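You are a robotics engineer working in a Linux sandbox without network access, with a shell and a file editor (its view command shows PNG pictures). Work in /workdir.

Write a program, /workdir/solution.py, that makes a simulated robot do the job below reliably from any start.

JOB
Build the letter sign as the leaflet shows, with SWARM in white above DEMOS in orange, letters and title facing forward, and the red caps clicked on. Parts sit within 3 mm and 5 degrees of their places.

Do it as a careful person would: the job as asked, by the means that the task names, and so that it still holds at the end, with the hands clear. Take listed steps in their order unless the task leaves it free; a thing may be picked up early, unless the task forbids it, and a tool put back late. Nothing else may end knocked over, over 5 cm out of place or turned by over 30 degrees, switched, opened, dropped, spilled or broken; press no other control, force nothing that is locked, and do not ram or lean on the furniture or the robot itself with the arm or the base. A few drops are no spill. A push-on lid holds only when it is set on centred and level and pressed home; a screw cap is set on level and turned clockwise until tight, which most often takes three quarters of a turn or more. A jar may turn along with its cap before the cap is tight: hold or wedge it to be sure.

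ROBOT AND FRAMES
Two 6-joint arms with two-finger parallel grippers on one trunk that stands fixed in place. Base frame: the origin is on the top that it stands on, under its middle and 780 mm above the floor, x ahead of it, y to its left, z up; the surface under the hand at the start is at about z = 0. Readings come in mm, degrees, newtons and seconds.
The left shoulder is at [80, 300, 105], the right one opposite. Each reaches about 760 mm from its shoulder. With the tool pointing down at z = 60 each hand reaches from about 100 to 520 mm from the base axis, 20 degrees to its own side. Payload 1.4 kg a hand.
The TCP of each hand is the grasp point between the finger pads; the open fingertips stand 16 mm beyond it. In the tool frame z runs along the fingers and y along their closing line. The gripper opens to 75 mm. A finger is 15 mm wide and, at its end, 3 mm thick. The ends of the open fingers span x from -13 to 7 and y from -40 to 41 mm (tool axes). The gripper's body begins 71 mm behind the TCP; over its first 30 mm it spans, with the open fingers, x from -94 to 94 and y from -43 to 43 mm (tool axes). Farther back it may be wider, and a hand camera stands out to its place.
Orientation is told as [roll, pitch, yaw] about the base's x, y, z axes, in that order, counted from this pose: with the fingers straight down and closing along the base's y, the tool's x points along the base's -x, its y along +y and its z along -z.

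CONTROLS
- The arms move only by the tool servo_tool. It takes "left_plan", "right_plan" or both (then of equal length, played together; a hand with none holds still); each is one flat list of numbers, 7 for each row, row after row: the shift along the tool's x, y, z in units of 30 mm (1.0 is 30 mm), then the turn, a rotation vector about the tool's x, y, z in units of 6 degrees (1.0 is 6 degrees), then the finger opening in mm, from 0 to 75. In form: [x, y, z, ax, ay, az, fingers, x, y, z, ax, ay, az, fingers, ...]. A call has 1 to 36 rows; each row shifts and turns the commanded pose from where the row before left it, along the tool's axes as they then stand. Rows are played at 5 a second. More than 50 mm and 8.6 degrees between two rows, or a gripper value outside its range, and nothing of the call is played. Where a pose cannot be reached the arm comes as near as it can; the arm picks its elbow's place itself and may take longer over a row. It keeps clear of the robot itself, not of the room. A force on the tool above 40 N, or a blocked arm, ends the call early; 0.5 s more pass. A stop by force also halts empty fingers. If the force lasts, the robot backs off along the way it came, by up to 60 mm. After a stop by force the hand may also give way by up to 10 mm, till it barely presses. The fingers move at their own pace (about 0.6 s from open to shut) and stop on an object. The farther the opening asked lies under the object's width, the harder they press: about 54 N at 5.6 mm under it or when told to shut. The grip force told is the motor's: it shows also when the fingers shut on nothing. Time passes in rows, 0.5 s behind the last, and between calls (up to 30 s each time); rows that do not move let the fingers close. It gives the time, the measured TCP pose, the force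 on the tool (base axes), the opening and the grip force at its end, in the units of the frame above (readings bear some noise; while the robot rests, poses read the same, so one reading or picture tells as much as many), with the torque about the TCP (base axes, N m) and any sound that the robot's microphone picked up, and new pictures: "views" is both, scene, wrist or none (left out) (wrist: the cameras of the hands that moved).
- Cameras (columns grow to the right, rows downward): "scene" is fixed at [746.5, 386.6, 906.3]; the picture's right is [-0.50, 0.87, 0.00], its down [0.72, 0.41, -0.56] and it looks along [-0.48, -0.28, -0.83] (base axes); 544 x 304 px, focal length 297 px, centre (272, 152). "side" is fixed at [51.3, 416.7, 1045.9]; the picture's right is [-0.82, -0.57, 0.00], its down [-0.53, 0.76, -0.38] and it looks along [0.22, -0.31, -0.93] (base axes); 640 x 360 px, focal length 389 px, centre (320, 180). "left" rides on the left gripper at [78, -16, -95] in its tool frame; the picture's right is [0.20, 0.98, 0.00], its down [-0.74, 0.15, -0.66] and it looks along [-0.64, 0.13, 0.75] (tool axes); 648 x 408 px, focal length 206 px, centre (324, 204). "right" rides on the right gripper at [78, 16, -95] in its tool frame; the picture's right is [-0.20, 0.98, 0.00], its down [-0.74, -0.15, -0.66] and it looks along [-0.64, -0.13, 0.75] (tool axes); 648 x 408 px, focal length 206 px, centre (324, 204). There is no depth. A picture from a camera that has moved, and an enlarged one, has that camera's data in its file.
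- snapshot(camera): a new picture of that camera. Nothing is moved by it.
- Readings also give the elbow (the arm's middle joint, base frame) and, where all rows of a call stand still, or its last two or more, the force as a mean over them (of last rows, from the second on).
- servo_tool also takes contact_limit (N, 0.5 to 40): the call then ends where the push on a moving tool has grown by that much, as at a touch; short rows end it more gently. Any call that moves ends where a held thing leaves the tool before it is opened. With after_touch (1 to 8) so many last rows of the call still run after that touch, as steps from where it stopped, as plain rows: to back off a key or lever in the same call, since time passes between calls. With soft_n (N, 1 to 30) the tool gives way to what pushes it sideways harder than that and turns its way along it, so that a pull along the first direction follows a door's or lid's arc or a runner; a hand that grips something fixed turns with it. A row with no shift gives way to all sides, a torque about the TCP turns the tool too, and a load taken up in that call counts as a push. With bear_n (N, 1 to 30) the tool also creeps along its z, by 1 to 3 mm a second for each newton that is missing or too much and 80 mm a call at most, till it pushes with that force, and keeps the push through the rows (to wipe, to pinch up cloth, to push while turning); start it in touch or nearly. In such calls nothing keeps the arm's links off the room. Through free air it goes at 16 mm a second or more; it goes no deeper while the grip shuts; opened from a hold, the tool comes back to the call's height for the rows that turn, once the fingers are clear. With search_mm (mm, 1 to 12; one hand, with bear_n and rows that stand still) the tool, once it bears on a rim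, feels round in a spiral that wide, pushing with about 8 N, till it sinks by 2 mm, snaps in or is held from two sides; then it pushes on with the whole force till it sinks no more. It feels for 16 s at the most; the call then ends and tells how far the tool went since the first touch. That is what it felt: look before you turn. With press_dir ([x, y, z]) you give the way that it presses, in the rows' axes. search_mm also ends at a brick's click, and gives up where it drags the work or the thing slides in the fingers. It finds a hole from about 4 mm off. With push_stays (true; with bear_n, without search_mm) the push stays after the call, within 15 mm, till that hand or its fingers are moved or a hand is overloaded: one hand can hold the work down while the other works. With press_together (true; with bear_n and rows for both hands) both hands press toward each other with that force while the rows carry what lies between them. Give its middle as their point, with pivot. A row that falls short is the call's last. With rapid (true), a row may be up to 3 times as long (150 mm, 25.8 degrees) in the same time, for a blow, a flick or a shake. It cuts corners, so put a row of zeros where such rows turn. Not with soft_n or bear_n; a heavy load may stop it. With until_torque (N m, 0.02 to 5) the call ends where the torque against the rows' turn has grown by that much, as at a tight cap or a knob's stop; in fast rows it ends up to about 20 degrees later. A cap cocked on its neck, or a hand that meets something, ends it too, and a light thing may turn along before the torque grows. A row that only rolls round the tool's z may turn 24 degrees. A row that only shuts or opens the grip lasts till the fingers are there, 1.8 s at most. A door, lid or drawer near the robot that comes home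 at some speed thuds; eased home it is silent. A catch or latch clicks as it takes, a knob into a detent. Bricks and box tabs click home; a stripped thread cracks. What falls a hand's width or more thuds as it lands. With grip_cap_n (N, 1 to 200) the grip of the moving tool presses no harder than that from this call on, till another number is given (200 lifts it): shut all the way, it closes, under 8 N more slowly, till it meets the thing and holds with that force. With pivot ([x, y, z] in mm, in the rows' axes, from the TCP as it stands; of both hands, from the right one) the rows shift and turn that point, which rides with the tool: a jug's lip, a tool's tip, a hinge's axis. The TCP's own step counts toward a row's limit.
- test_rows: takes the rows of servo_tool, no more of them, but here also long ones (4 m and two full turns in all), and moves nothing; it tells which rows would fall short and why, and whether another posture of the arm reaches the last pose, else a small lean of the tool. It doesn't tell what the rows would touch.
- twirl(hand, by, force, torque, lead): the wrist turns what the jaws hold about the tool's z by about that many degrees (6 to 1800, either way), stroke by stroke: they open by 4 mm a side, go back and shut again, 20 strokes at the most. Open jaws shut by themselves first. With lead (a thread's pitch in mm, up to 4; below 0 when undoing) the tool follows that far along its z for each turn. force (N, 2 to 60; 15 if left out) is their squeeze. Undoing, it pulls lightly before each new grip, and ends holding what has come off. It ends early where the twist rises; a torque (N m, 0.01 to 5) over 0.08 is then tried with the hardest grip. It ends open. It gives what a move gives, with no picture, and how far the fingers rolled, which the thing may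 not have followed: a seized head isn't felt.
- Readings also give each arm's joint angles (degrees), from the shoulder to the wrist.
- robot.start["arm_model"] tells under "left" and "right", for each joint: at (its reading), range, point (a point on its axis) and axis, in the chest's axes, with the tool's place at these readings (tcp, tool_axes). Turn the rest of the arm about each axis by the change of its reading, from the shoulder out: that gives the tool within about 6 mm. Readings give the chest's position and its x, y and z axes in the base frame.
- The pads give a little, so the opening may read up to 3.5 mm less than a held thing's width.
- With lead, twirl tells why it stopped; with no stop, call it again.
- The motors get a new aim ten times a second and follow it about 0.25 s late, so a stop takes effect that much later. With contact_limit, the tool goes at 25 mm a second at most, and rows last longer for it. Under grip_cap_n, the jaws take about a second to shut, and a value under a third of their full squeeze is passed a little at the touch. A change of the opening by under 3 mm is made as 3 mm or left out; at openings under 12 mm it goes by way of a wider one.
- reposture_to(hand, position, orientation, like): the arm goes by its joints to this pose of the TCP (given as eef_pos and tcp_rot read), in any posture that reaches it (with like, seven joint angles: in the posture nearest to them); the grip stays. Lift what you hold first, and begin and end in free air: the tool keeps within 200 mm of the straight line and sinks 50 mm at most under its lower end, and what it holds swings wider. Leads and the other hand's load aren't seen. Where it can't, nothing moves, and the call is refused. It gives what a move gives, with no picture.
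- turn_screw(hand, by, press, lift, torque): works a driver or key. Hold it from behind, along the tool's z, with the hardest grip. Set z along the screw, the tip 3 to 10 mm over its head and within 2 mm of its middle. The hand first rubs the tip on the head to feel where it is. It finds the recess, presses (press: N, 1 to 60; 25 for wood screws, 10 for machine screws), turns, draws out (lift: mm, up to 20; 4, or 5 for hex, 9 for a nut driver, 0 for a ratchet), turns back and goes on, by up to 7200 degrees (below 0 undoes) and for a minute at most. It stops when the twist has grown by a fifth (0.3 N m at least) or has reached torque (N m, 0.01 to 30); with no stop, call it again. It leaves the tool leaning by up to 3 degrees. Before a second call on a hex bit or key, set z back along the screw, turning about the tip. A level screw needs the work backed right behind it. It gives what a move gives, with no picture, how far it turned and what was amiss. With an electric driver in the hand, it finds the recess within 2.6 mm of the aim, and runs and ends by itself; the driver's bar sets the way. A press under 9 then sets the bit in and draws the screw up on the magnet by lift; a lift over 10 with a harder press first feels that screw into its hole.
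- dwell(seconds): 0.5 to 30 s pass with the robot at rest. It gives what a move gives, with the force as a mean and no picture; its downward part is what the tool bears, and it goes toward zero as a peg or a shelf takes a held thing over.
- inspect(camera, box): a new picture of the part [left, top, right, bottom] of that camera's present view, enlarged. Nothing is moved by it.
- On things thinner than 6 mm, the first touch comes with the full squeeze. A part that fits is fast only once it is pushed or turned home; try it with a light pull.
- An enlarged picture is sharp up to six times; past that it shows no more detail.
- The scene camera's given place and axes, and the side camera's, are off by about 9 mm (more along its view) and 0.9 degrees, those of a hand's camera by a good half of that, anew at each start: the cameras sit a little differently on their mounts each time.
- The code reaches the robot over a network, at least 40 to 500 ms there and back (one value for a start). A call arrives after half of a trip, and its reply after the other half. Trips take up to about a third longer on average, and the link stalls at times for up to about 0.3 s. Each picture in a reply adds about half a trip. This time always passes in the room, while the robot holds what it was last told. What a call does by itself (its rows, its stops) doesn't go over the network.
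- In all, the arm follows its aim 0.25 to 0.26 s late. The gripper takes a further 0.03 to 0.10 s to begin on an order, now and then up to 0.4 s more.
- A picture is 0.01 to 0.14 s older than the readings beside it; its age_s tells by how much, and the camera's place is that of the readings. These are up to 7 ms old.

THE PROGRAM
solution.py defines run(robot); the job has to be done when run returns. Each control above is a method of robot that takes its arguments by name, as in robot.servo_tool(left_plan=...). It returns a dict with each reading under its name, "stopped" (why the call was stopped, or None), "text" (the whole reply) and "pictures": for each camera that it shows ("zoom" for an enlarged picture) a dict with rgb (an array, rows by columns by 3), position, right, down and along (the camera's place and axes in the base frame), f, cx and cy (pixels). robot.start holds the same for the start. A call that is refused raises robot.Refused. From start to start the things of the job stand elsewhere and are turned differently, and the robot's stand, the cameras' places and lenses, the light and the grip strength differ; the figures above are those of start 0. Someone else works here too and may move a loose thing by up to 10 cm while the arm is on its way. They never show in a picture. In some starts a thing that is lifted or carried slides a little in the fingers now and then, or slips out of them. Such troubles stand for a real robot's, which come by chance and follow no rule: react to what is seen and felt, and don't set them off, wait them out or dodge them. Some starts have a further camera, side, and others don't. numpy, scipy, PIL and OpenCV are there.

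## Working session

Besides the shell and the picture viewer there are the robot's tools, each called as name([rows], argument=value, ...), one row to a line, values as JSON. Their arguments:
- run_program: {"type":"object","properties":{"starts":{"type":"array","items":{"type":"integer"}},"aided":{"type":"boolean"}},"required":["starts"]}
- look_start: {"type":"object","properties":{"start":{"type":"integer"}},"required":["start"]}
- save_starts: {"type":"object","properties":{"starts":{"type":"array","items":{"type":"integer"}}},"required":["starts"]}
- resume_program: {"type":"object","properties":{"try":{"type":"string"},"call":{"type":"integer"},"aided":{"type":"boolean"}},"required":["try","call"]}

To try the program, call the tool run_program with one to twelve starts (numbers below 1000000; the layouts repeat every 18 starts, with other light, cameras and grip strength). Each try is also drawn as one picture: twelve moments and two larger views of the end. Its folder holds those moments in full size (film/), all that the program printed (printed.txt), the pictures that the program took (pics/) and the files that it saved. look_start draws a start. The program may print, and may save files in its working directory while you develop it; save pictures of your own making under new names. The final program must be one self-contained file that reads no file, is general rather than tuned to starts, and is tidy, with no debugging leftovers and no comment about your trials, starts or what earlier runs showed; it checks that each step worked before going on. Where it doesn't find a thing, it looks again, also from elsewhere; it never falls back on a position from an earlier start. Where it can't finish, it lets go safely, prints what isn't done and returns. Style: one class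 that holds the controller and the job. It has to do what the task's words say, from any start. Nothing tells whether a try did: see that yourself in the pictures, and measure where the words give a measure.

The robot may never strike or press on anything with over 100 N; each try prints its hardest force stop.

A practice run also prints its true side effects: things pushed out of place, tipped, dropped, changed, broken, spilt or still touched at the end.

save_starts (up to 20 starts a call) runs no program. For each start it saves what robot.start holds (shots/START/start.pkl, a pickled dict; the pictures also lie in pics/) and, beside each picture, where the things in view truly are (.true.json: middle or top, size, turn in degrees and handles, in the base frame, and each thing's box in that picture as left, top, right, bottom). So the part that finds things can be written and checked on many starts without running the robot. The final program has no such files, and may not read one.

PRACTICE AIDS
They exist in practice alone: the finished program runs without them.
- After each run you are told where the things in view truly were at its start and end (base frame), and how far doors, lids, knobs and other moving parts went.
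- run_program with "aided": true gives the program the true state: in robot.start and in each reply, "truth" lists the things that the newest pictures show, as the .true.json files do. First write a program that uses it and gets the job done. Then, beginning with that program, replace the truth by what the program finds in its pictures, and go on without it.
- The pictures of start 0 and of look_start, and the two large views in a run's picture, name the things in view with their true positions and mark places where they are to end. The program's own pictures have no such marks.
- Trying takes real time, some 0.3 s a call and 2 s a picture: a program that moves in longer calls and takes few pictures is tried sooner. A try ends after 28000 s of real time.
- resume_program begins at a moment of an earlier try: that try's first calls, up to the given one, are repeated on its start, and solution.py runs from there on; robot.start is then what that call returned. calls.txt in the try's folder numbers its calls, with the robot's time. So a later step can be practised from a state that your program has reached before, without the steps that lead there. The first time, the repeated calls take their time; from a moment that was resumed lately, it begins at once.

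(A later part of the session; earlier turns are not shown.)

run_program(starts=[18,29,30,17,3,22,14,15,16], aided=true)

```text
start 18: the program ran to its end; ended at 994 s after 759 calls; force stops 0; side effects: none; picture: runs/024_start18/film.png
truly, at the start (base frame, mm): sign base middle [281.0, 132.0, 28.0], turned -90.0 degrees; title block middle [247.0, -113.0, 20.0], turned -90.0 degrees; letter rail middle [394.0, 132.0, 14.0], turned -90.0 degrees; letter rail middle [463.0, 132.0, 14.0], turned -90.0 degrees; square riser middle [457.0, -118.0, 55.0], turned -90.0 degrees; square riser middle [457.0, -193.0, 55.0], turned -90.0 degrees; sign letter s middle [168.0, -85.0, 12.0], turned -111.0 degrees; sign letter w middle [317.0, 462.0, 32.0], turned -90.0 degrees; sign letter a middle [407.0, -166.0, 32.0], turned -72.0 degrees; sign letter r middle [230.0, 396.0, 32.0], turned -128.0 degrees; sign letter m middle [382.0, 462.0, 32.0], turned -90.0 degrees; sign letter d middle [297.0, 370.0, 32.0], turned -94.0 degrees; sign letter e middle [214.0, -208.0, 32.0], turned -26.0 degrees; sign letter m middle [251.0, 472.0, 32.0], turned 56.0 degrees; sign letter o middle [322.0, -154.0, 32.0], turned -113.0 degrees; sign letter s middle [408.0, 364.0, 32.0], turned -4.0 degrees
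truly, at the end (base frame, mm): sign base middle [281.0, 132.0, 28.0], turned -90.0 degrees; title block middle [231.0, 132.0, 26.0], turned -90.0 degrees; letter rail middle [319.0, 133.0, 90.0], turned -90.0 degrees; letter rail middle [263.0, 132.0, 30.0], turned -90.0 degrees; square riser middle [319.0, -29.0, 61.0], turned 0.0 degrees; square riser middle [319.0, 293.0, 61.0], turned 90.0 degrees; sign letter s middle [320.0, 249.0, 116.0], turned -90.0 degrees; sign letter w middle [319.0, 190.0, 116.0], turned -90.0 degrees; sign letter a middle [319.0, 133.0, 116.0], turned -90.0 degrees; sign letter r middle [319.0, 75.0, 116.0], turned -90.0 degrees; sign letter m middle [318.0, 16.0, 116.0], turned 90.0 degrees; sign letter d middle [263.0, 248.0, 56.0], turned -90.0 degrees; sign letter e middle [263.0, 191.0, 56.0], turned -90.0 degrees; sign letter m middle [263.0, 133.0, 56.0], turned -90.0 degrees; sign letter o middle [263.0, 74.0, 56.0], turned -90.0 degrees; sign letter s middle [263.0, 16.0, 56.0], turned -90.0 degrees
the arm fell short of its goal
the arm fell short of its goal
the white S is not where it was
no clear way was found
The sign is built.

start 29: the program ran to its end; ended at 798 s after 482 calls; force stops 0; side effects: none; picture: runs/024_start29/film.png
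truly, at the start (base frame, mm): sign base middle [231.0, 32.0, 28.0], turned -90.0 degrees; title block middle [142.0, -260.0, 7.0], turned 91.0 degrees; letter rail middle [344.0, 32.0, 14.0], turned -90.0 degrees; letter rail middle [413.0, 32.0, 14.0], turned -90.0 degrees; square riser middle [407.0, -218.0, 55.0], turned -90.0 degrees; square riser middle [407.0, -293.0, 55.0], turned -90.0 degrees; sign letter s middle [280.0, -241.0, 32.0], turned -135.0 degrees; sign letter w middle [267.0, 362.0, 32.0], turned -90.0 degrees; sign letter a middle [332.0, -218.0, 32.0], turned -90.0 degrees; sign letter r middle [188.0, 292.0, 32.0], turned -1.0 degrees; sign letter m middle [332.0, 362.0, 32.0], turned -90.0 degrees; sign letter d middle [384.0, 299.0, 32.0], turned -117.0 degrees; sign letter e middle [199.0, -226.0, 32.0], turned -88.0 degrees; sign letter m middle [202.0, 362.0, 32.0], turned -90.0 degrees; sign letter o middle [342.0, -299.0, 32.0], turned -124.0 degrees; sign letter s middle [283.0, 271.0, 32.0], turned -147.0 degrees
truly, at the end (base frame, mm): sign base middle [231.0, 32.0, 28.0], turned -90.0 degrees; title block middle [142.0, -260.0, 7.0], turned 91.0 degrees; letter rail middle [344.0, 32.0, 14.0], turned -90.0 degrees; letter rail middle [413.0, 32.0, 14.0], turned -90.0 degrees; square riser middle [407.0, -218.0, 55.0], turned -90.0 degrees; square riser middle [407.0, -293.0, 55.0], turned -90.0 degrees; sign letter s middle [105.0, -136.0, 26.0], turned -165.0 degrees; sign letter w middle [267.0, 362.0, 32.0], turned -90.0 degrees; sign letter a middle [332.0, -218.0, 32.0], turned -90.0 degrees; sign letter r middle [188.0, 292.0, 32.0], turned -1.0 degrees; sign letter m middle [332.0, 362.0, 32.0], turned -90.0 degrees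; sign letter d middle [384.0, 299.0, 32.0], turned -117.0 degrees; sign letter m middle [202.0, 362.0, 32.0], turned -90.0 degrees; sign letter o middle [342.0, -299.0, 32.0], turned -124.0 degrees; sign letter s middle [283.0, 271.0, 32.0], turned -147.0 degrees; locking cap middle [359.0, 245.0, 16.0], turned -35.0 degrees
the title was not gripped
the title is not where it was
the title is not where it was
the fingers met something beside the title
the fingers met something beside the title
the fingers met something beside the title

start 30: the program ran to its end; ended at 1083 s after 868 calls; force stops 0; side effects: none; picture: runs/024_start30/film.png
truly, at the start (base frame, mm): sign base middle [281.0, -18.0, 28.0], turned -90.0 degrees; title block middle [229.0, -256.0, 20.0], turned -123.0 degrees; letter rail middle [394.0, -18.0, 14.0], turned -90.0 degrees; letter rail middle [457.0, -26.0, 14.0], turned 87.0 degrees; square riser middle [457.0, -268.0, 55.0], turned -90.0 degrees; square riser middle [457.0, -343.0, 55.0], turned -90.0 degrees; sign letter s middle [375.0, -335.0, 32.0], turned 89.0 degrees; sign letter w middle [317.0, 312.0, 32.0], turned -90.0 degrees; sign letter a middle [419.0, -289.0, 32.0], turned 90.0 degrees; sign letter r middle [167.0, 302.0, 12.0], turned -91.0 degrees; sign letter m middle [387.0, 238.0, 32.0], turned -8.0 degrees; sign letter d middle [317.0, 227.0, 32.0], turned -90.0 degrees; sign letter e middle [322.0, -244.0, 32.0], turned -18.0 degrees; sign letter m middle [252.0, 312.0, 32.0], turned -90.0 degrees; sign letter o middle [222.0, -345.0, 32.0], turned -156.0 degrees; sign letter s middle [277.0, 210.0, 32.0], turned -88.0 degrees
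truly, at the end (base frame, mm): sign base middle [281.0, -18.0, 28.0], turned -90.0 degrees; title block middle [231.0, -18.0, 26.0], turned -90.0 degrees; letter rail middle [319.0, -18.0, 90.0], turned -90.0 degrees; letter rail middle [262.0, -19.0, 30.0], turned 90.0 degrees; square riser middle [319.0, -179.0, 61.0], turned 0.0 degrees; square riser middle [319.0, 143.0, 61.0], turned 0.0 degrees; sign letter s middle [319.0, 98.0, 116.0], turned -90.0 degrees; sign letter w middle [319.0, 39.0, 116.0], turned -90.0 degrees; sign letter a middle [319.0, -19.0, 116.0], turned 90.0 degrees; sign letter r middle [319.0, -77.0, 116.0], turned -90.0 degrees; sign letter m middle [319.0, -134.0, 116.0], turned -90.0 degrees; sign letter d middle [262.0, 98.0, 56.0], turned -90.0 degrees; sign letter e middle [263.0, 40.0, 56.0], turned -90.0 degrees; sign letter m middle [262.0, -18.0, 56.0], turned 90.0 degrees; sign letter o middle [263.0, -77.0, 56.0], turned -90.0 degrees; sign letter s middle [262.0, -134.0, 56.0], turned -90.0 degrees
the arm fell short of its goal
the cap is not where it was
the white W has slid in the fingers
the fingers met something beside the white R
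the arm fell short of its goal
the arm fell short of its goal
The sign is built.

start 17: the program ran to its end; ended at 1220 s after 710 calls; force stops 0; side effects: none; picture: runs/024_start17/film.png
truly, at the start (base frame, mm): sign base middle [281.0, 32.0, 28.0], turned -90.0 degrees; title block middle [243.0, -238.0, 20.0], turned -39.0 degrees; letter rail middle [394.0, 32.0, 14.0], turned -90.0 degrees; letter rail middle [463.0, 32.0, 14.0], turned -90.0 degrees; square riser middle [457.0, -218.0, 55.0], turned -90.0 degrees; square riser middle [457.0, -293.0, 55.0], turned -90.0 degrees; sign letter s middle [338.0, -216.0, 32.0], turned 176.0 degrees; sign letter w middle [317.0, 362.0, 32.0], turned -90.0 degrees; sign letter a middle [433.0, -177.0, 32.0], turned -2.0 degrees; sign letter r middle [254.0, 253.0, 32.0], turned -6.0 degrees; sign letter m middle [382.0, 362.0, 32.0], turned -90.0 degrees; sign letter d middle [317.0, 277.0, 32.0], turned -90.0 degrees; sign letter e middle [252.0, -303.0, 32.0], turned -90.0 degrees; sign letter m middle [202.0, 361.0, 30.0], turned 13.0 degrees; sign letter o middle [317.0, -298.0, 32.0], turned -90.0 degrees; sign letter s middle [382.0, 277.0, 32.0], turned -90.0 degrees
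truly, at the end (base frame, mm): sign base middle [281.0, 32.0, 28.0], turned -90.0 degrees; title block middle [231.0, 32.0, 26.0], turned -90.0 degrees; letter rail middle [319.0, 31.0, 90.0], turned -90.0 degrees; letter rail middle [263.0, 31.0, 30.0], turned -90.0 degrees; square riser middle [319.0, 193.0, 61.0], turned -90.0 degrees; sign letter s middle [319.0, 147.0, 116.0], turned -90.0 degrees; sign letter w middle [319.0, 90.0, 116.0], turned -90.0 degrees; sign letter a middle [320.0, 31.0, 116.0], turned 90.0 degrees; sign letter r middle [319.0, -26.0, 116.0], turned -90.0 degrees; sign letter m middle [319.0, -84.0, 116.0], turned -90.0 degrees; sign letter d middle [263.0, 148.0, 56.0], turned -90.0 degrees; sign letter e middle [263.0, 89.0, 56.0], turned -90.0 degrees; sign letter m middle [263.0, 31.0, 56.0], turned 90.0 degrees; sign letter o middle [263.0, -27.0, 56.0], turned -90.0 degrees; sign letter s middle [263.0, -85.0, 56.0], turned -91.0 degrees; locking cap middle [263.0, 193.0, 48.0], turned -28.0 degrees
The sign is built.

start 3: the program ran to its end; ended at 888 s after 692 calls; force stops 0; side effects: none; picture: runs/024_start3/film.png
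truly, at the start (base frame, mm): sign base middle [281.0, 82.0, 28.0], turned -90.0 degrees; title block middle [214.0, -131.0, 20.0], turned 25.0 degrees; letter rail middle [394.0, 82.0, 14.0], turned -90.0 degrees; letter rail middle [463.0, 82.0, 14.0], turned -90.0 degrees; square riser middle [457.0, -168.0, 55.0], turned -90.0 degrees; square riser middle [457.0, -243.0, 55.0], turned -90.0 degrees; sign letter s middle [254.0, -193.0, 32.0], turned -170.0 degrees; sign letter w middle [317.0, 412.0, 32.0], turned -90.0 degrees; sign letter a middle [340.0, -218.0, 32.0], turned -134.0 degrees; sign letter r middle [252.0, 327.0, 32.0], turned -90.0 degrees; sign letter m middle [382.0, 412.0, 32.0], turned -90.0 degrees; sign letter d middle [317.0, 327.0, 32.0], turned -90.0 degrees; sign letter e middle [252.0, -253.0, 32.0], turned -90.0 degrees; sign letter m middle [217.0, 401.0, 32.0], turned -137.0 degrees; sign letter o middle [401.0, -245.0, 32.0], turned -97.0 degrees; sign letter s middle [382.0, 327.0, 32.0], turned -90.0 degrees
truly, at the end (base frame, mm): sign base middle [281.0, 82.0, 28.0], turned -90.0 degrees; title block middle [231.0, 82.0, 26.0], turned -90.0 degrees; letter rail middle [319.0, 83.0, 90.0], turned -90.0 degrees; letter rail middle [263.0, 82.0, 30.0], turned -90.0 degrees; square riser middle [319.0, 243.0, 61.0], turned -90.0 degrees; square riser middle [319.0, -79.0, 61.0], turned -90.0 degrees; sign letter s middle [320.0, 199.0, 116.0], turned -90.0 degrees; sign letter w middle [319.0, 140.0, 116.0], turned -90.0 degrees; sign letter a middle [319.0, 82.0, 116.0], turned -90.0 degrees; sign letter r middle [318.0, 25.0, 116.0], turned -90.0 degrees; sign letter m middle [318.0, -33.0, 116.0], turned 90.0 degrees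; sign letter d middle [262.0, 197.0, 56.0], turned -90.0 degrees; sign letter e middle [262.0, 139.0, 56.0], turned -90.0 degrees; sign letter m middle [263.0, 82.0, 56.0], turned 90.0 degrees; sign letter o middle [262.0, 23.0, 56.0], turned -90.0 degrees; sign letter s middle [262.0, -34.0, 56.0], turned -90.0 degrees
The sign is built.

start 22: the program ran to its end; ended at 828 s after 719 calls; force stops 0; side effects: none; picture: runs/024_start22/film.png
truly, at the start (base frame, mm): sign base middle [252.0, 154.0, 28.0], turned -96.0 degrees; title block middle [372.0, -177.0, 20.0], turned 178.0 degrees; letter rail middle [394.0, 132.0, 14.0], turned -90.0 degrees; letter rail middle [463.0, 132.0, 14.0], turned -90.0 degrees; square riser middle [457.0, -118.0, 55.0], turned -90.0 degrees; square riser middle [457.0, -193.0, 55.0], turned -90.0 degrees; sign letter s middle [297.0, -133.0, 32.0], turned -86.0 degrees; sign letter w middle [317.0, 462.0, 32.0], turned -90.0 degrees; sign letter a middle [382.0, -118.0, 32.0], turned -90.0 degrees; sign letter r middle [252.0, 377.0, 32.0], turned -90.0 degrees; sign letter m middle [383.0, 450.0, 32.0], turned -45.0 degrees; sign letter d middle [301.0, 381.0, 32.0], turned -72.0 degrees; sign letter e middle [231.0, -104.0, 32.0], turned 133.0 degrees; sign letter m middle [227.0, 463.0, 32.0], turned -157.0 degrees; sign letter o middle [317.0, -198.0, 32.0], turned -90.0 degrees; sign letter s middle [382.0, 377.0, 32.0], turned -90.0 degrees
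truly, at the end (base frame, mm): sign base middle [252.0, 154.0, 28.0], turned -96.0 degrees; title block middle [202.0, 160.0, 26.0], turned -97.0 degrees; letter rail middle [290.0, 149.0, 90.0], turned -96.0 degrees; letter rail middle [233.0, 155.0, 30.0], turned 84.0 degrees; square riser middle [272.0, -10.0, 61.0], turned -96.0 degrees; square riser middle [307.0, 310.0, 61.0], turned 84.0 degrees; sign letter s middle [302.0, 264.0, 116.0], turned -96.0 degrees; sign letter w middle [296.0, 206.0, 116.0], turned -97.0 degrees; sign letter a middle [290.0, 149.0, 116.0], turned -96.0 degrees; sign letter r middle [284.0, 92.0, 116.0], turned -96.0 degrees; sign letter m middle [277.0, 34.0, 116.0], turned -96.0 degrees; sign letter d middle [246.0, 271.0, 56.0], turned -95.0 degrees; sign letter e middle [239.0, 213.0, 56.0], turned -96.0 degrees; sign letter m middle [234.0, 156.0, 56.0], turned 84.0 degrees; sign letter o middle [227.0, 97.0, 56.0], turned -97.0 degrees; sign letter s middle [220.0, 40.0, 56.0], turned -97.0 degrees
The sign is built.

start 14: the program ran to its end; ended at 790 s after 582 calls; force stops 0; side effects: sign white s is still touched; picture: runs/024_start14/film.png
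truly, at the start (base frame, mm): sign base middle [281.0, 82.0, 28.0], turned -90.0 degrees; title block middle [422.0, -143.0, 20.0], turned 89.0 degrees; letter rail middle [394.0, 82.0, 14.0], turned -90.0 degrees; letter rail middle [463.0, 82.0, 14.0], turned -90.0 degrees; square riser middle [457.0, -168.0, 55.0], turned -90.0 degrees; square riser middle [457.0, -243.0, 55.0], turned -90.0 degrees; sign letter s middle [355.0, -139.0, 32.0], turned 69.0 degrees; sign letter w middle [317.0, 412.0, 32.0], turned -90.0 degrees; sign letter a middle [369.0, -205.0, 32.0], turned 150.0 degrees; sign letter r middle [254.0, 347.0, 32.0], turned -165.0 degrees; sign letter m middle [376.0, 389.0, 32.0], turned 75.0 degrees; sign letter d middle [317.0, 327.0, 32.0], turned -90.0 degrees; sign letter e middle [247.0, -125.0, 32.0], turned 5.0 degrees; sign letter m middle [252.0, 412.0, 32.0], turned -90.0 degrees; sign letter o middle [249.0, -185.0, 32.0], turned 25.0 degrees; sign letter s middle [374.0, 317.0, 32.0], turned 155.0 degrees
truly, at the end (base frame, mm): sign base middle [281.0, 82.0, 28.0], turned -90.0 degrees; title block middle [232.0, 82.0, 26.0], turned -90.0 degrees; letter rail middle [320.0, 82.0, 90.0], turned -90.0 degrees; letter rail middle [263.0, 82.0, 30.0], turned -90.0 degrees; square riser middle [320.0, 243.0, 61.0], turned -90.0 degrees; square riser middle [319.0, -79.0, 61.0], turned 0.0 degrees; sign letter s middle [131.0, -77.0, 27.0], turned 44.0 degrees; sign letter w middle [317.0, 412.0, 32.0], turned -90.0 degrees; sign letter a middle [369.0, -205.0, 32.0], turned 150.0 degrees; sign letter r middle [254.0, 347.0, 32.0], turned -165.0 degrees; sign letter m middle [376.0, 389.0, 32.0], turned 75.0 degrees; sign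 letter d middle [317.0, 327.0, 32.0], turned -90.0 degrees; sign letter e middle [247.0, -125.0, 32.0], turned 5.0 degrees; sign letter m middle [252.0, 412.0, 32.0], turned -90.0 degrees; sign letter o middle [249.0, -185.0, 32.0], turned 25.0 degrees; sign letter s middle [374.0, 317.0, 32.0], turned 155.0 degrees
no clear way was found
no clear way was found
no clear way was found
no clear way was found
no clear way was found
no clear way was found

start 15: the program ran to its end; ended at 872 s after 751 calls; force stops 0; side effects: none; picture: runs/024_start15/film.png
truly, at the start (base frame, mm): sign base middle [205.0, -16.0, 28.0], turned -107.0 degrees; title block middle [230.0, -281.0, 20.0], turned -68.0 degrees; letter rail middle [394.0, -18.0, 14.0], turned -90.0 degrees; letter rail middle [463.0, -18.0, 14.0], turned -90.0 degrees; square riser middle [457.0, -268.0, 55.0], turned -90.0 degrees; square riser middle [457.0, -343.0, 55.0], turned -90.0 degrees; sign letter s middle [320.0, -282.0, 32.0], turned 150.0 degrees; sign letter w middle [317.0, 312.0, 32.0], turned -90.0 degrees; sign letter a middle [398.0, -298.0, 32.0], turned -64.0 degrees; sign letter r middle [227.0, 230.0, 32.0], turned 26.0 degrees; sign letter m middle [382.0, 312.0, 32.0], turned -90.0 degrees; sign letter d middle [317.0, 227.0, 32.0], turned -90.0 degrees; sign letter e middle [252.0, -353.0, 32.0], turned -90.0 degrees; sign letter m middle [235.0, 298.0, 32.0], turned -91.0 degrees; sign letter o middle [317.0, -348.0, 32.0], turned -90.0 degrees; sign letter s middle [382.0, 227.0, 32.0], turned -90.0 degrees
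truly, at the end (base frame, mm): sign base middle [204.0, -16.0, 28.0], turned -107.0 degrees; title block middle [156.0, -2.0, 23.0], turned -106.0 degrees; letter rail middle [237.0, -28.0, 92.0], turned -106.0 degrees; letter rail middle [187.0, -11.0, 29.0], turned -107.0 degrees; square riser middle [285.0, 127.0, 65.0], turned -17.0 degrees; square riser middle [193.0, -181.0, 60.0], turned 163.0 degrees; sign letter s middle [268.0, 83.0, 119.0], turned -106.0 degrees; sign letter w middle [252.0, 29.0, 118.0], turned -106.0 degrees; sign letter a middle [235.0, -28.0, 117.0], turned 73.0 degrees; sign letter r middle [219.0, -83.0, 116.0], turned -106.0 degrees; sign letter m middle [202.0, -138.0, 115.0], turned -106.0 degrees; sign letter d middle [218.0, 101.0, 56.0], turned -107.0 degrees; sign letter e middle [201.0, 45.0, 55.0], turned -107.0 degrees; sign letter m middle [185.0, -10.0, 54.0], turned -107.0 degrees; sign letter o middle [168.0, -67.0, 53.0], turned -107.0 degrees; sign letter s middle [152.0, -122.0, 52.0], turned -107.0 degrees
no clear way was found
no clear way was found
The sign is built.

start 16: the program ran to its end; ended at 764 s after 667 calls; force stops 0; side effects: none; picture: runs/024_start16/film.png
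truly, at the start (base frame, mm): sign base middle [281.0, 182.0, 28.0], turned -90.0 degrees; title block middle [224.0, -34.0, 20.0], turned 177.0 degrees; letter rail middle [383.0, 212.0, 14.0], turned 89.0 degrees; letter rail middle [447.0, 164.0, 14.0], turned 89.0 degrees; square riser middle [457.0, -68.0, 55.0], turned -90.0 degrees; square riser middle [457.0, -143.0, 55.0], turned -90.0 degrees; sign letter s middle [312.0, -63.0, 32.0], turned -90.0 degrees; sign letter w middle [337.0, 513.0, 32.0], turned -74.0 degrees; sign letter a middle [372.0, -95.0, 32.0], turned -15.0 degrees; sign letter r middle [254.0, 406.0, 32.0], turned 166.0 degrees; sign letter m middle [382.0, 512.0, 32.0], turned -90.0 degrees; sign letter d middle [317.0, 427.0, 32.0], turned -90.0 degrees; sign letter e middle [346.0, -153.0, 32.0], turned -78.0 degrees; sign letter m middle [224.0, 495.0, 32.0], turned 140.0 degrees; sign letter o middle [255.0, -96.0, 32.0], turned 6.0 degrees; sign letter s middle [382.0, 427.0, 32.0], turned -90.0 degrees
truly, at the end (base frame, mm): sign base middle [281.0, 182.0, 28.0], turned -90.0 degrees; title block middle [231.0, 182.0, 26.0], turned -90.0 degrees; letter rail middle [320.0, 181.0, 90.0], turned 90.0 degrees; letter rail middle [263.0, 182.0, 30.0], turned 90.0 degrees; square riser middle [319.0, 343.0, 61.0], turned -90.0 degrees; square riser middle [319.0, 21.0, 61.0], turned -90.0 degrees; sign letter s middle [319.0, 298.0, 116.0], turned -90.0 degrees; sign letter w middle [319.0, 239.0, 116.0], turned -90.0 degrees; sign letter a middle [319.0, 181.0, 116.0], turned -90.0 degrees; sign letter r middle [319.0, 123.0, 116.0], turned -90.0 degrees; sign letter m middle [320.0, 65.0, 116.0], turned 90.0 degrees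; sign letter d middle [262.0, 297.0, 56.0], turned -90.0 degrees; sign letter e middle [262.0, 240.0, 56.0], turned -90.0 degrees; sign letter m middle [262.0, 182.0, 56.0], turned 90.0 degrees; sign letter o middle [262.0, 124.0, 56.0], turned 90.0 degrees; sign letter s middle [262.0, 65.0, 56.0], turned -90.0 degrees
no clear way was found
The sign is built.
```

```bash
cd /workdir; cp -r src src_024; f(){ grep -v "miss\|see#" | sed 's/ lead.*//' | cut -c1-165; }; for s in 14 15 16 18; do echo == $s; grep -B5 -A2 "no clear way" runs/024_start$s/log.txt | f | head -16; done
```

```text
== 14
[219 300s]  glide [  0.6   0.8 -22. ] err [-0.2  0.7 -1.3] [-0.1  0.  -0. ] q [ 0.   0.   0.3 -0.2 -0.1 -0. ] F [0.2, -0.2, 0.3]
[221 302s]  fingers 0 -> 13.0 59.4
[222 303s]  glide [ 0.  0. 16.] err [-0.4  1.1 -1. ] [ 0.  0. -0.] q [-0.  -0.2  0.5 -0.3 -0.   0. ] F [-0.1, 1.0, -1.6]
[222 303s] PLACE title [237.  79.  12.] tilt 0 lean 0
[222 303s] PRINT Trying again: no clear way was found
[222 303s] PLACE title [237.  79.  12.] tilt 0 lean 0
[222 303s] PRINT Trying again: no clear way was found
[222 303s] PLACE stage [125. -70.   0.] tilt 0 lean 0
[222 303s] PRINT Trying again: no clear way was found
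[222 303s] PLACE stage [125. -70.   0.] tilt 0 lean 0
[222 303s] PRINT Trying again: no clear way was found
[222 303s] PLACE stage [125.  65.   0.] tilt 0 lean 0
[222 303s] PRINT Trying again: no clear way was found
[222 303s] PLACE stage [125.  65.   0.] tilt 0 lean 0
[222 303s] PRINT Trying again: no clear way was found
[222 303s] PLACE stage [155. -25.   0.] tilt 0 lean 0
== 15
[613 756s]  travel left [-37 -25  32 -42 -28  46] [192  62 188] err [-0.1  0.3 -0.3  0.4  0.4 -0.1]
[625 760s]  travel left [-48 -13  28 -16  -6  43] [147 123 123] err [ 0.2  0.   0.   0.1 -0.2 -0.5]
[632 766s]  travel left [-43  48 -46  -9 -40  99] [ 321 -142  154] err [ 0.   0.   0.8 -0.  -0.1  0. ]
[636 769s]  travel left [-24  37 -25 -15 -45  76] [382 -13 164] err [-0.1 -0.7  0.2 -0.1 -0.   0.5]
[641 773s]  travel left [-71 -21  20 -12  28  56] [160 116 187] err [-0.   0.2 -0.4  0.2 -0.  -0. ]
[645 773s] PRINT Trying again: no clear way was found
[646 777s]  travel left [-37 -30  31 -48 -28  32] [206  60 225] err [ 0.1 -0.3 -0.3  0.3 -0.1 -0.1]
[656 781s]  travel left [-37 -25  32 -42 -28  46] [191  63 188] err [-0.3  0.1 -0.2  0.3  0.5 -0.1]
[668 787s]  travel left [-31  23   6 -42 -49  98] [327 -41 140] err [ 0.2 -0.  -0.3  0.6  0.2 -0.4]
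[674 793s]  travel left [-48 -13  28 -16  -6  43] [147 123 123] err [-0.1  0.3 -0.2  0.4  0.2  0.1]
[681 798s]  travel left [-58  13 -15 -19   9  42] [253 -29 200] err [ 0.2  0.2 -0.4  0.2  0.  -0.6]
[684 801s]  travel left [-71 -21  20 -12  28  56] [162 116 188] err [ 0.2  0.  -0.3 -0.1  0.4 -0.5]
[687 801s] PRINT Trying again: no clear way was found
[688 805s]  travel left [-37 -30  31 -48 -28  32] [205  58 225] err [-0.5 -0.3 -0.3  0.1  0.6  0.5]
[698 809s]  travel left [-37 -25  32 -42 -28  46] [191  62 190] err [-0.1 -0.1 -0.2  0.   0.2 -0.1]
== 16
[454 537s]  glide [-0.5  0.6 -6.5] err [0.7 0.1 0.2] [ 0.1  0.2 -0.1] q [ 0.   0.1 -0.2  0.2  0.2  0. ] F [0.1, 1.3, -0.7]
[455 538s]  glide [-0.7 -0.1 -6.2] err [ 0.9 -0.8  3.1] [-0.2  0.1  0. ] q [ 0.  -0.1 -0.5  0.5  0.2 -0. ] F [-1.0, 0.7, 2.0]
[458 541s]  fingers 31.8 -> 31.5 0.0
[459 542s]  glide [11.5  2.7 37.2] err [ 0.4 -0.2 -1. ] [-0.1  0.  -0.1] q [ 0.  -0.   0.2 -0.3  0.   0.1] F [-0.4, 0.4, -0.2]
[459 542s] GRASP white R wR@[ 111 -116   27] yaw15 tilt0 left cost 0.6 w21.8 lean 12 at [-0.  0. 44.]
[459 542s] PRINT Trying again: no clear way was found
[459 542s] GRASP white R wR@[ 111 -116   27] yaw15 tilt0 left cost 2.6 w21.8 lean 12 at [-2.  0. 50.]
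[460 545s]  travel left [-94  39 -27 -10   8 -69] [ 103 -118   80] err [-0.  -0.2  0.6 -0.4 -0.  -0. ]
== 18
[526 722s]  glide [  0.7  -1.  -37.8] err [-0.8  0.1 -0.9] [ 0.1 -0.2  0.1] q [ 0.2 -0.3  0.4 -0.3 -0.1 -0.2] F [1.1, 0.0, 0.0]
[528 724s]  fingers 0 -> 21.4 54.1
[529 725s]  glide [ 0.  0. 12.] err [-0.  -0.  -1.5] [ 0.1 -0.4 -0.1] q [ 0.  -0.3  0.5 -0.6  0.   0.1] F [-0.5, -0.1, -0.8]
[529 725s] PLACE stage [140. -70.   0.] tilt 0 lean 0
[529 725s] PRINT Trying again: no clear way was found
[530 728s]  glide [0. 0. 4.] err [ 0.5  0.4 -0. ] [ 0.1 -0.5 -0. ] q [ 0.  -0.4  0.2 -0.4  0.   0. ] F [0.7, -0.6, -1.2]
[530 728s] PLACE stage [170. 560.   0.] tilt 0 lean 0
```

```bash
cd /workdir; sed -n '/GRASP title title/,$p' runs/024_start29/log.txt | grep -v "miss\|travel" | sed 's/ lead.*//; s/\] tool \[.*/]/' | cut -c1-150 | head -60; for s in 18 30; do echo == $s; grep -B3 "fell short" runs/024_start$s/log.txt | sed 's/ lead.*//' | cut -c1-140; done
```

```text
[165 219s] GRASP title title@[381 107  14] yaw90 tilt86 left cost 25.1 w58.0 lean 4 at [ 0. 15. 11.]
[166 231s]  REJOIN [-0.  -0.6  0.6 -0.8  0.3 -0.3]
[169 235s]  see#105 f206 title 0.53 d [-0.   0.7 -0.  -1.7  0.2 -0.1]
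[170 235s]  see#106 f500 title 0.56 d [-0.5  0.2 -0.1 -1.2 -0.  -0.1]
[171 237s]  glide [  0.6  -0.7 -22. ] err [-0.7 -0.5  0.5] [0.1 0.4 0.1] q [-0.   0.2 -0.3  0.5 -0.2 -0.1] F [1.4, -0.5, 0.2]
[173 240s]  fingers 0 -> 0.0 39.3
[175 242s]  fingers 68.0 -> 67.6 0.1
[175 242s] PRINT Trying again: the title was not gripped
[176 243s]  glide [-2.6 -0.  23.9] err [ 0.1 -0.6 -1.1] [ 0.2 -0.3  0.2] q [-0.1 -0.1  0.4 -0.6 -0.  -0.1] F [0.5, 0.1, -1.5]
[182 248s] IDENT title@[381 106  16] yaw90 tilt83 -> DROPPED [108, 110] title -32/0.17 title -40/0.15 title -235/0.11
[182 248s] SEARCH title [366.26 106.21  14.27]
[196 266s] IDENT title@[315 118  13] yaw90 tilt90 -> title@[314 118  13] yaw-90 tilt90 [116, 118] title -1/0.35 title -41/0.17 title -207/0.23
[196 266s] GRASP title title@[314 118  13] yaw-90 tilt90 right cost 18.8 w58.0 lean 36 at [ 0. 12. 20.]
[197 276s]  REJOIN [-0.3 -0.6  0.5  0.1 -0.4  0.3]
[200 281s]  see#119 f206 title 0.27 d [ 0.3  0.2 -0.3  0.1 -0.1  0.2]
[201 281s]  see#120 f473 title 0.29 d [ 0.2  0.1  0.3 -0.   0.   0. ]
[201 281s] PRINT Trying again: the title is not where it was
[202 282s]  glide [-2.4 -0.   3.2] err [-0.3 -0.3 -2.1] [ 0.2  0.2 -0.3] q [ 0.   0.3 -0.1  0.1  0.1  0.1] F [0.6, 1.4, -0.6]
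[208 288s] IDENT title@[315 118  13] yaw-90 tilt90 -> DROPPED [122, 124] title -32/0.14 title -62/0.05 title -237/0.09
[208 288s] SEARCH title [329.07 117.88  13.17]
[222 308s] IDENT title@[443  91  13] yaw-90 tilt10 -> title@[446  91   7] yaw91 tilt16 [130, 132] title 18/0.55 title -85/0.44
[222 308s] GRASP title title@[446  91   7] yaw91 tilt16 left cost 20.6 w58.0 lean 26 at [ 0. 10. 29.]
[223 316s]  REJOIN [ 0.  -0.5 -0.4 -0.4  0.1 -0.3]
[226 320s]  see#133 f206 title 0.89 d [-0.1 -0.2  0.9 13.7 -0.1 -0. ]
[227 320s]  see#134 f524 title 0.67 d [ 0.1 -0.1 -0.1 -0.   0.  -0. ]
[228 323s]  glide [18.1 -1.5 -3.4] err [-1.1 -1.   5. ] [ 0.1 -0.2 -0.1] q [-0.2 -0.4 -0.4  0.6 -0.   0.3] F [-3.5, 0.0, -0.3]
[229 323s]  see#135 f516 title 0.31 d [ 0.  -0.5  0.4 -0.2 -0.   0.3]
[229 323s] PRINT Trying again: the title is not where it was
[230 325s]  glide [-4.1 -0.1 19.6] err [ 1.6  0.6 -3.9] [-0.2  0.3 -0.1] q [ 0.2  0.7 -0.3 -0.1 -0.   0. ] F [0.0, 1.1, -0.6]
[236 329s] IDENT title@[450  91   6] yaw91 tilt30 -> DROPPED [137, 139] title -33/0.20 title -187/0.32
[236 329s] SEARCH title [442.61  90.89  -6.76]
[250 349s] IDENT title@[320  74  13] yaw90 tilt90 -> DROPPED [145, 147] title -29/0.18 title -29/0.18 title -217/0.13
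[263 374s]  REJOIN [-0.  -0.8  0.8  0.3  0.3 -0.3]
[267 380s] IDENT title@[443 159  38] yaw-94 tilt38 -> DROPPED [152, 154, 156] title -40/0.17 title -298/0.18
[295 425s] IDENT title@[167  74  74] yaw-90 tilt11 -> DROPPED [169, 171] title -50/0.03 title -252/0.02
[325 481s] IDENT title@[ 145 -255    7] yaw91 tilt90 -> title@[ 145 -255    7] yaw92 tilt90 [185, 187] title 267/0.43 title 60/0.58 title 59/0.54
[325 481s] GRASP title oE@[ 203 -221   33] yaw-88 tilt0 right cost 5.0 w21.8 lean 0 at [ 0.  0. 44.]
[327 519s]  see#188 f206 oE 0.70 d [ 0.6 -0.5  0.2 -0.2 -0.3 -0.2]
[328 519s]  see#189 f501 oE 0.80 d [ 0.  -0.1 -0.  -0.1 -0.1  0.1]
[329 521s]  glide [  0.6  -0.5 -38.8] err [-0.2 -0.4 -0.8] [-0.  -0.1 -0.1] q [-0.  -0.   0.2 -0.1 -0.1  0.1] F [-0.4, -0.8, 0.9]
[331 524s]  fingers 0 -> 21.1 51.1
[332 525s]  glide [ 0.  0. 12.] err [ 0.2  0.  -0.1] [-0.5  0.1 -0.1] q [ 0.  -0.5  0.3 -0.3 -0.   0.1] F [0.9, 0.2, -0.5]
[332 525s] PLACE stage [110.  80.   0.] tilt 0 lean 0
[334 533s]  see#190 f206 oE -1.00 d [ 0. -0.  0.  0.  0. -0.]
[335 533s]  see#191 f405 oE 0.78 d [ 0.3 -0.2  0.3 -0.2 -0.4  0.2]
[336 535s]  glide [ 1.   1.6 -7.5] err [0.3 0.1 0.9] [ 0.1 -0.1 -0.1] q [ 0.   0.1 -0.4  0.4 -0.1  0.1] F [-0.5, -0.9, 0.0]
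[337 536s]  glide [-0.3 -0.1 -6.9] err [0.2 0.6 2.3] [ 0.  -0.1  0.1] q [ 0.   0.  -0.6  0.6 -0.1 -0.1] F [0.0, 0.1, 3.3]
[340 539s]  fingers 31.8 -> 32.1 0.0
[341 540s]  glide [ 0.1 -0.2 39. ] err [-0.   0.5 -1.6] [ 0.4 -0.  -0.1] q [ 0.   0.5 -0.3  0.2 -0.   0.1] F [0.2, 1.6, -0.9]
[341 540s] GRASP title wS@[ 284 -235   33] yaw-135 tilt0 right cost 6.0 w21.8 lean 6 at [ 0. -0. 44.]
[343 575s]  see#192 f206 wS 0.39 d [-1.7  0.4  1.  -0.   0.   0.6]
[344 575s]  see#193 f504 wS 0.57 d [-0.   0.   0.1 -0.1  0.  -0.2]
[345 577s]  glide [ 2.   2.4 -4. ] err [-0.1  1.   0.4] [-0.1 -0.2 -0.2] q [ 0.1 -0.1 -0.1  0.   0.2  0.1] F [-0.9, -1.4, 0.8]
[346 577s]  see#194 f488 wS 0.60 d [ 1.5 -0.4 -0.3 -0.  -0.1 -0.4]
[347 578s]  glide [-1.  -1.5 -3.7] err [-0.1  0.2 -0.2] [0.1 0.  0.1] q [ 0.1 -0.   0.1 -0.1 -0.1 -0.2] F [1.1, 0.1, 0.4]
[348 578s]  see#195 f478 wS 0.60 d [ 0.1  0.2 -0.2 -0.1 -0.   0. ]
[349 580s]  glide [  2.6   2.  -31.8] err [ 0.4  0.4 -0. ] [0.1 0.  0.3] q [ 0.1  0.1 -0.1 -0.1 -0.1 -0.4] F [-0.2, -0.2, 0.7]
[351 582s]  fingers 0 -> 21.4 51.1
[352 584s]  glide [ 0.  0. 12.] err [0.4 0.2 0.1] [ 0.1 -0.1  0.1] q [ 0.  -0.  -0.  -0.1 -0.  -0.1] F [-0.2, 0.4, -1.3]
[352 584s] PLACE stage [ 110. -130.    0.] tilt 0 lean 6
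== 18
[419 572s]  glide [-12.4 -21.8  24.5] err [ 1.7  4.5 -1.5] [-0.2 -0.5  0.1] q [-0.2  1.2  0.2 -2.   0.2  0.2] F [0.5, -0.1, -0.7]
[419 572s] GRASP white S wS@[170 560  27] yaw150 tilt0 left cost 0.8 w21.8 lean 6 at [-0.  0. 44.]
[420 573s]  REJOIN [-20.8  37.5 -41.2  50.5  17.3 -72.9]
[421 574s] PRINT Trying again: the arm fell short of its goal
[422 574s]  glide [ -5.7 -10.2  10.9] err [  5.6  10.2 -10.9] [-0.  0. -0.] q [-1.2  4.7  1.  -5.8  0.8  0.9] F [0.2, 1.2, 0.0]
[422 574s] GRASP white S wS@[170 560  27] yaw150 tilt0 left cost 1.0 w21.8 lean 6 at [-0.  0. 44.]
[423 579s]  REJOIN [ 0.2 -2.9  0.4  2.3 -0.8 -1.1]
[424 580s] PRINT Trying again: the arm fell short of its goal
== 30
[285 327s] SEAT 7 upper left cap cpu 53
[285 327s] GRASP upper left cap cap@[234 385  15] yaw-6 tilt4 left cost 1.9 w18.0 lean 6 at [ 0.  1. 24.]
[286 332s]  REJOIN [ 42.1   2.6   2.9 -20.7  -4.4  49.8]
[287 333s] PRINT Trying again: the arm fell short of its goal
--
[575 728s] PRINT Trying again: the fingers met something beside the white R
[576 728s]  glide [ 0.9 -0.   3.9] err [ 6.7 -0.2 20.2] [-0.  -0.1  0.1] q [-0.  -0.1 -4.8  4.8  0.  -0.1] F [-0.3, 0.0, -0.3]
[577 730s]  REJOIN [-0.6 -0.7  5.4 -4.2 -0.3  1. ]
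[578 731s] PRINT Trying again: the arm fell short of its goal
--
[603 766s] GRASP white R wR@[127 126  13] yaw-120 tilt89 left cost 12.9 w50.0 lean 35 at [ 0. 13. 17.]
[603 766s]  REJOIN [ 0.1 -1.4  0.2 -0.2  0.7 -0.4]
[605 779s]  REJOIN [-5.9 11.3  2.8 -6.9 -2.6 -3.5]
[606 780s] PRINT Trying again: the arm fell short of its goal
```

```bash
cd /workdir; ls; wc -l src/*.py; ls runs | tail -30
```

```text
dev
pics
runs
shots
solution.py
src
src_020
src_022
src_024
src_old
start0
v
   247 src/p1_geometry.py
   219 src/p2_shapes.py
   188 src/p3_vision.py
   153 src/p4_search.py
   203 src/p5_state.py
   373 src/p6_find.py
   183 src/p7_motion.py
   162 src/p8_plan.py
   292 src/p9_job.py
  2020 total
017_start7
018_start7
019_start7
020_start0
020_start1
020_start2
020_start3
020_start4
020_start7
020_start8
020_start9
021_start1
022_start0
022_start10
022_start11
022_start12
022_start13
022_start17
022_start5
022_start6
023_start13
024_start14
024_start15
024_start16
024_start17
024_start18
024_start22
024_start29
024_start3
024_start30
```

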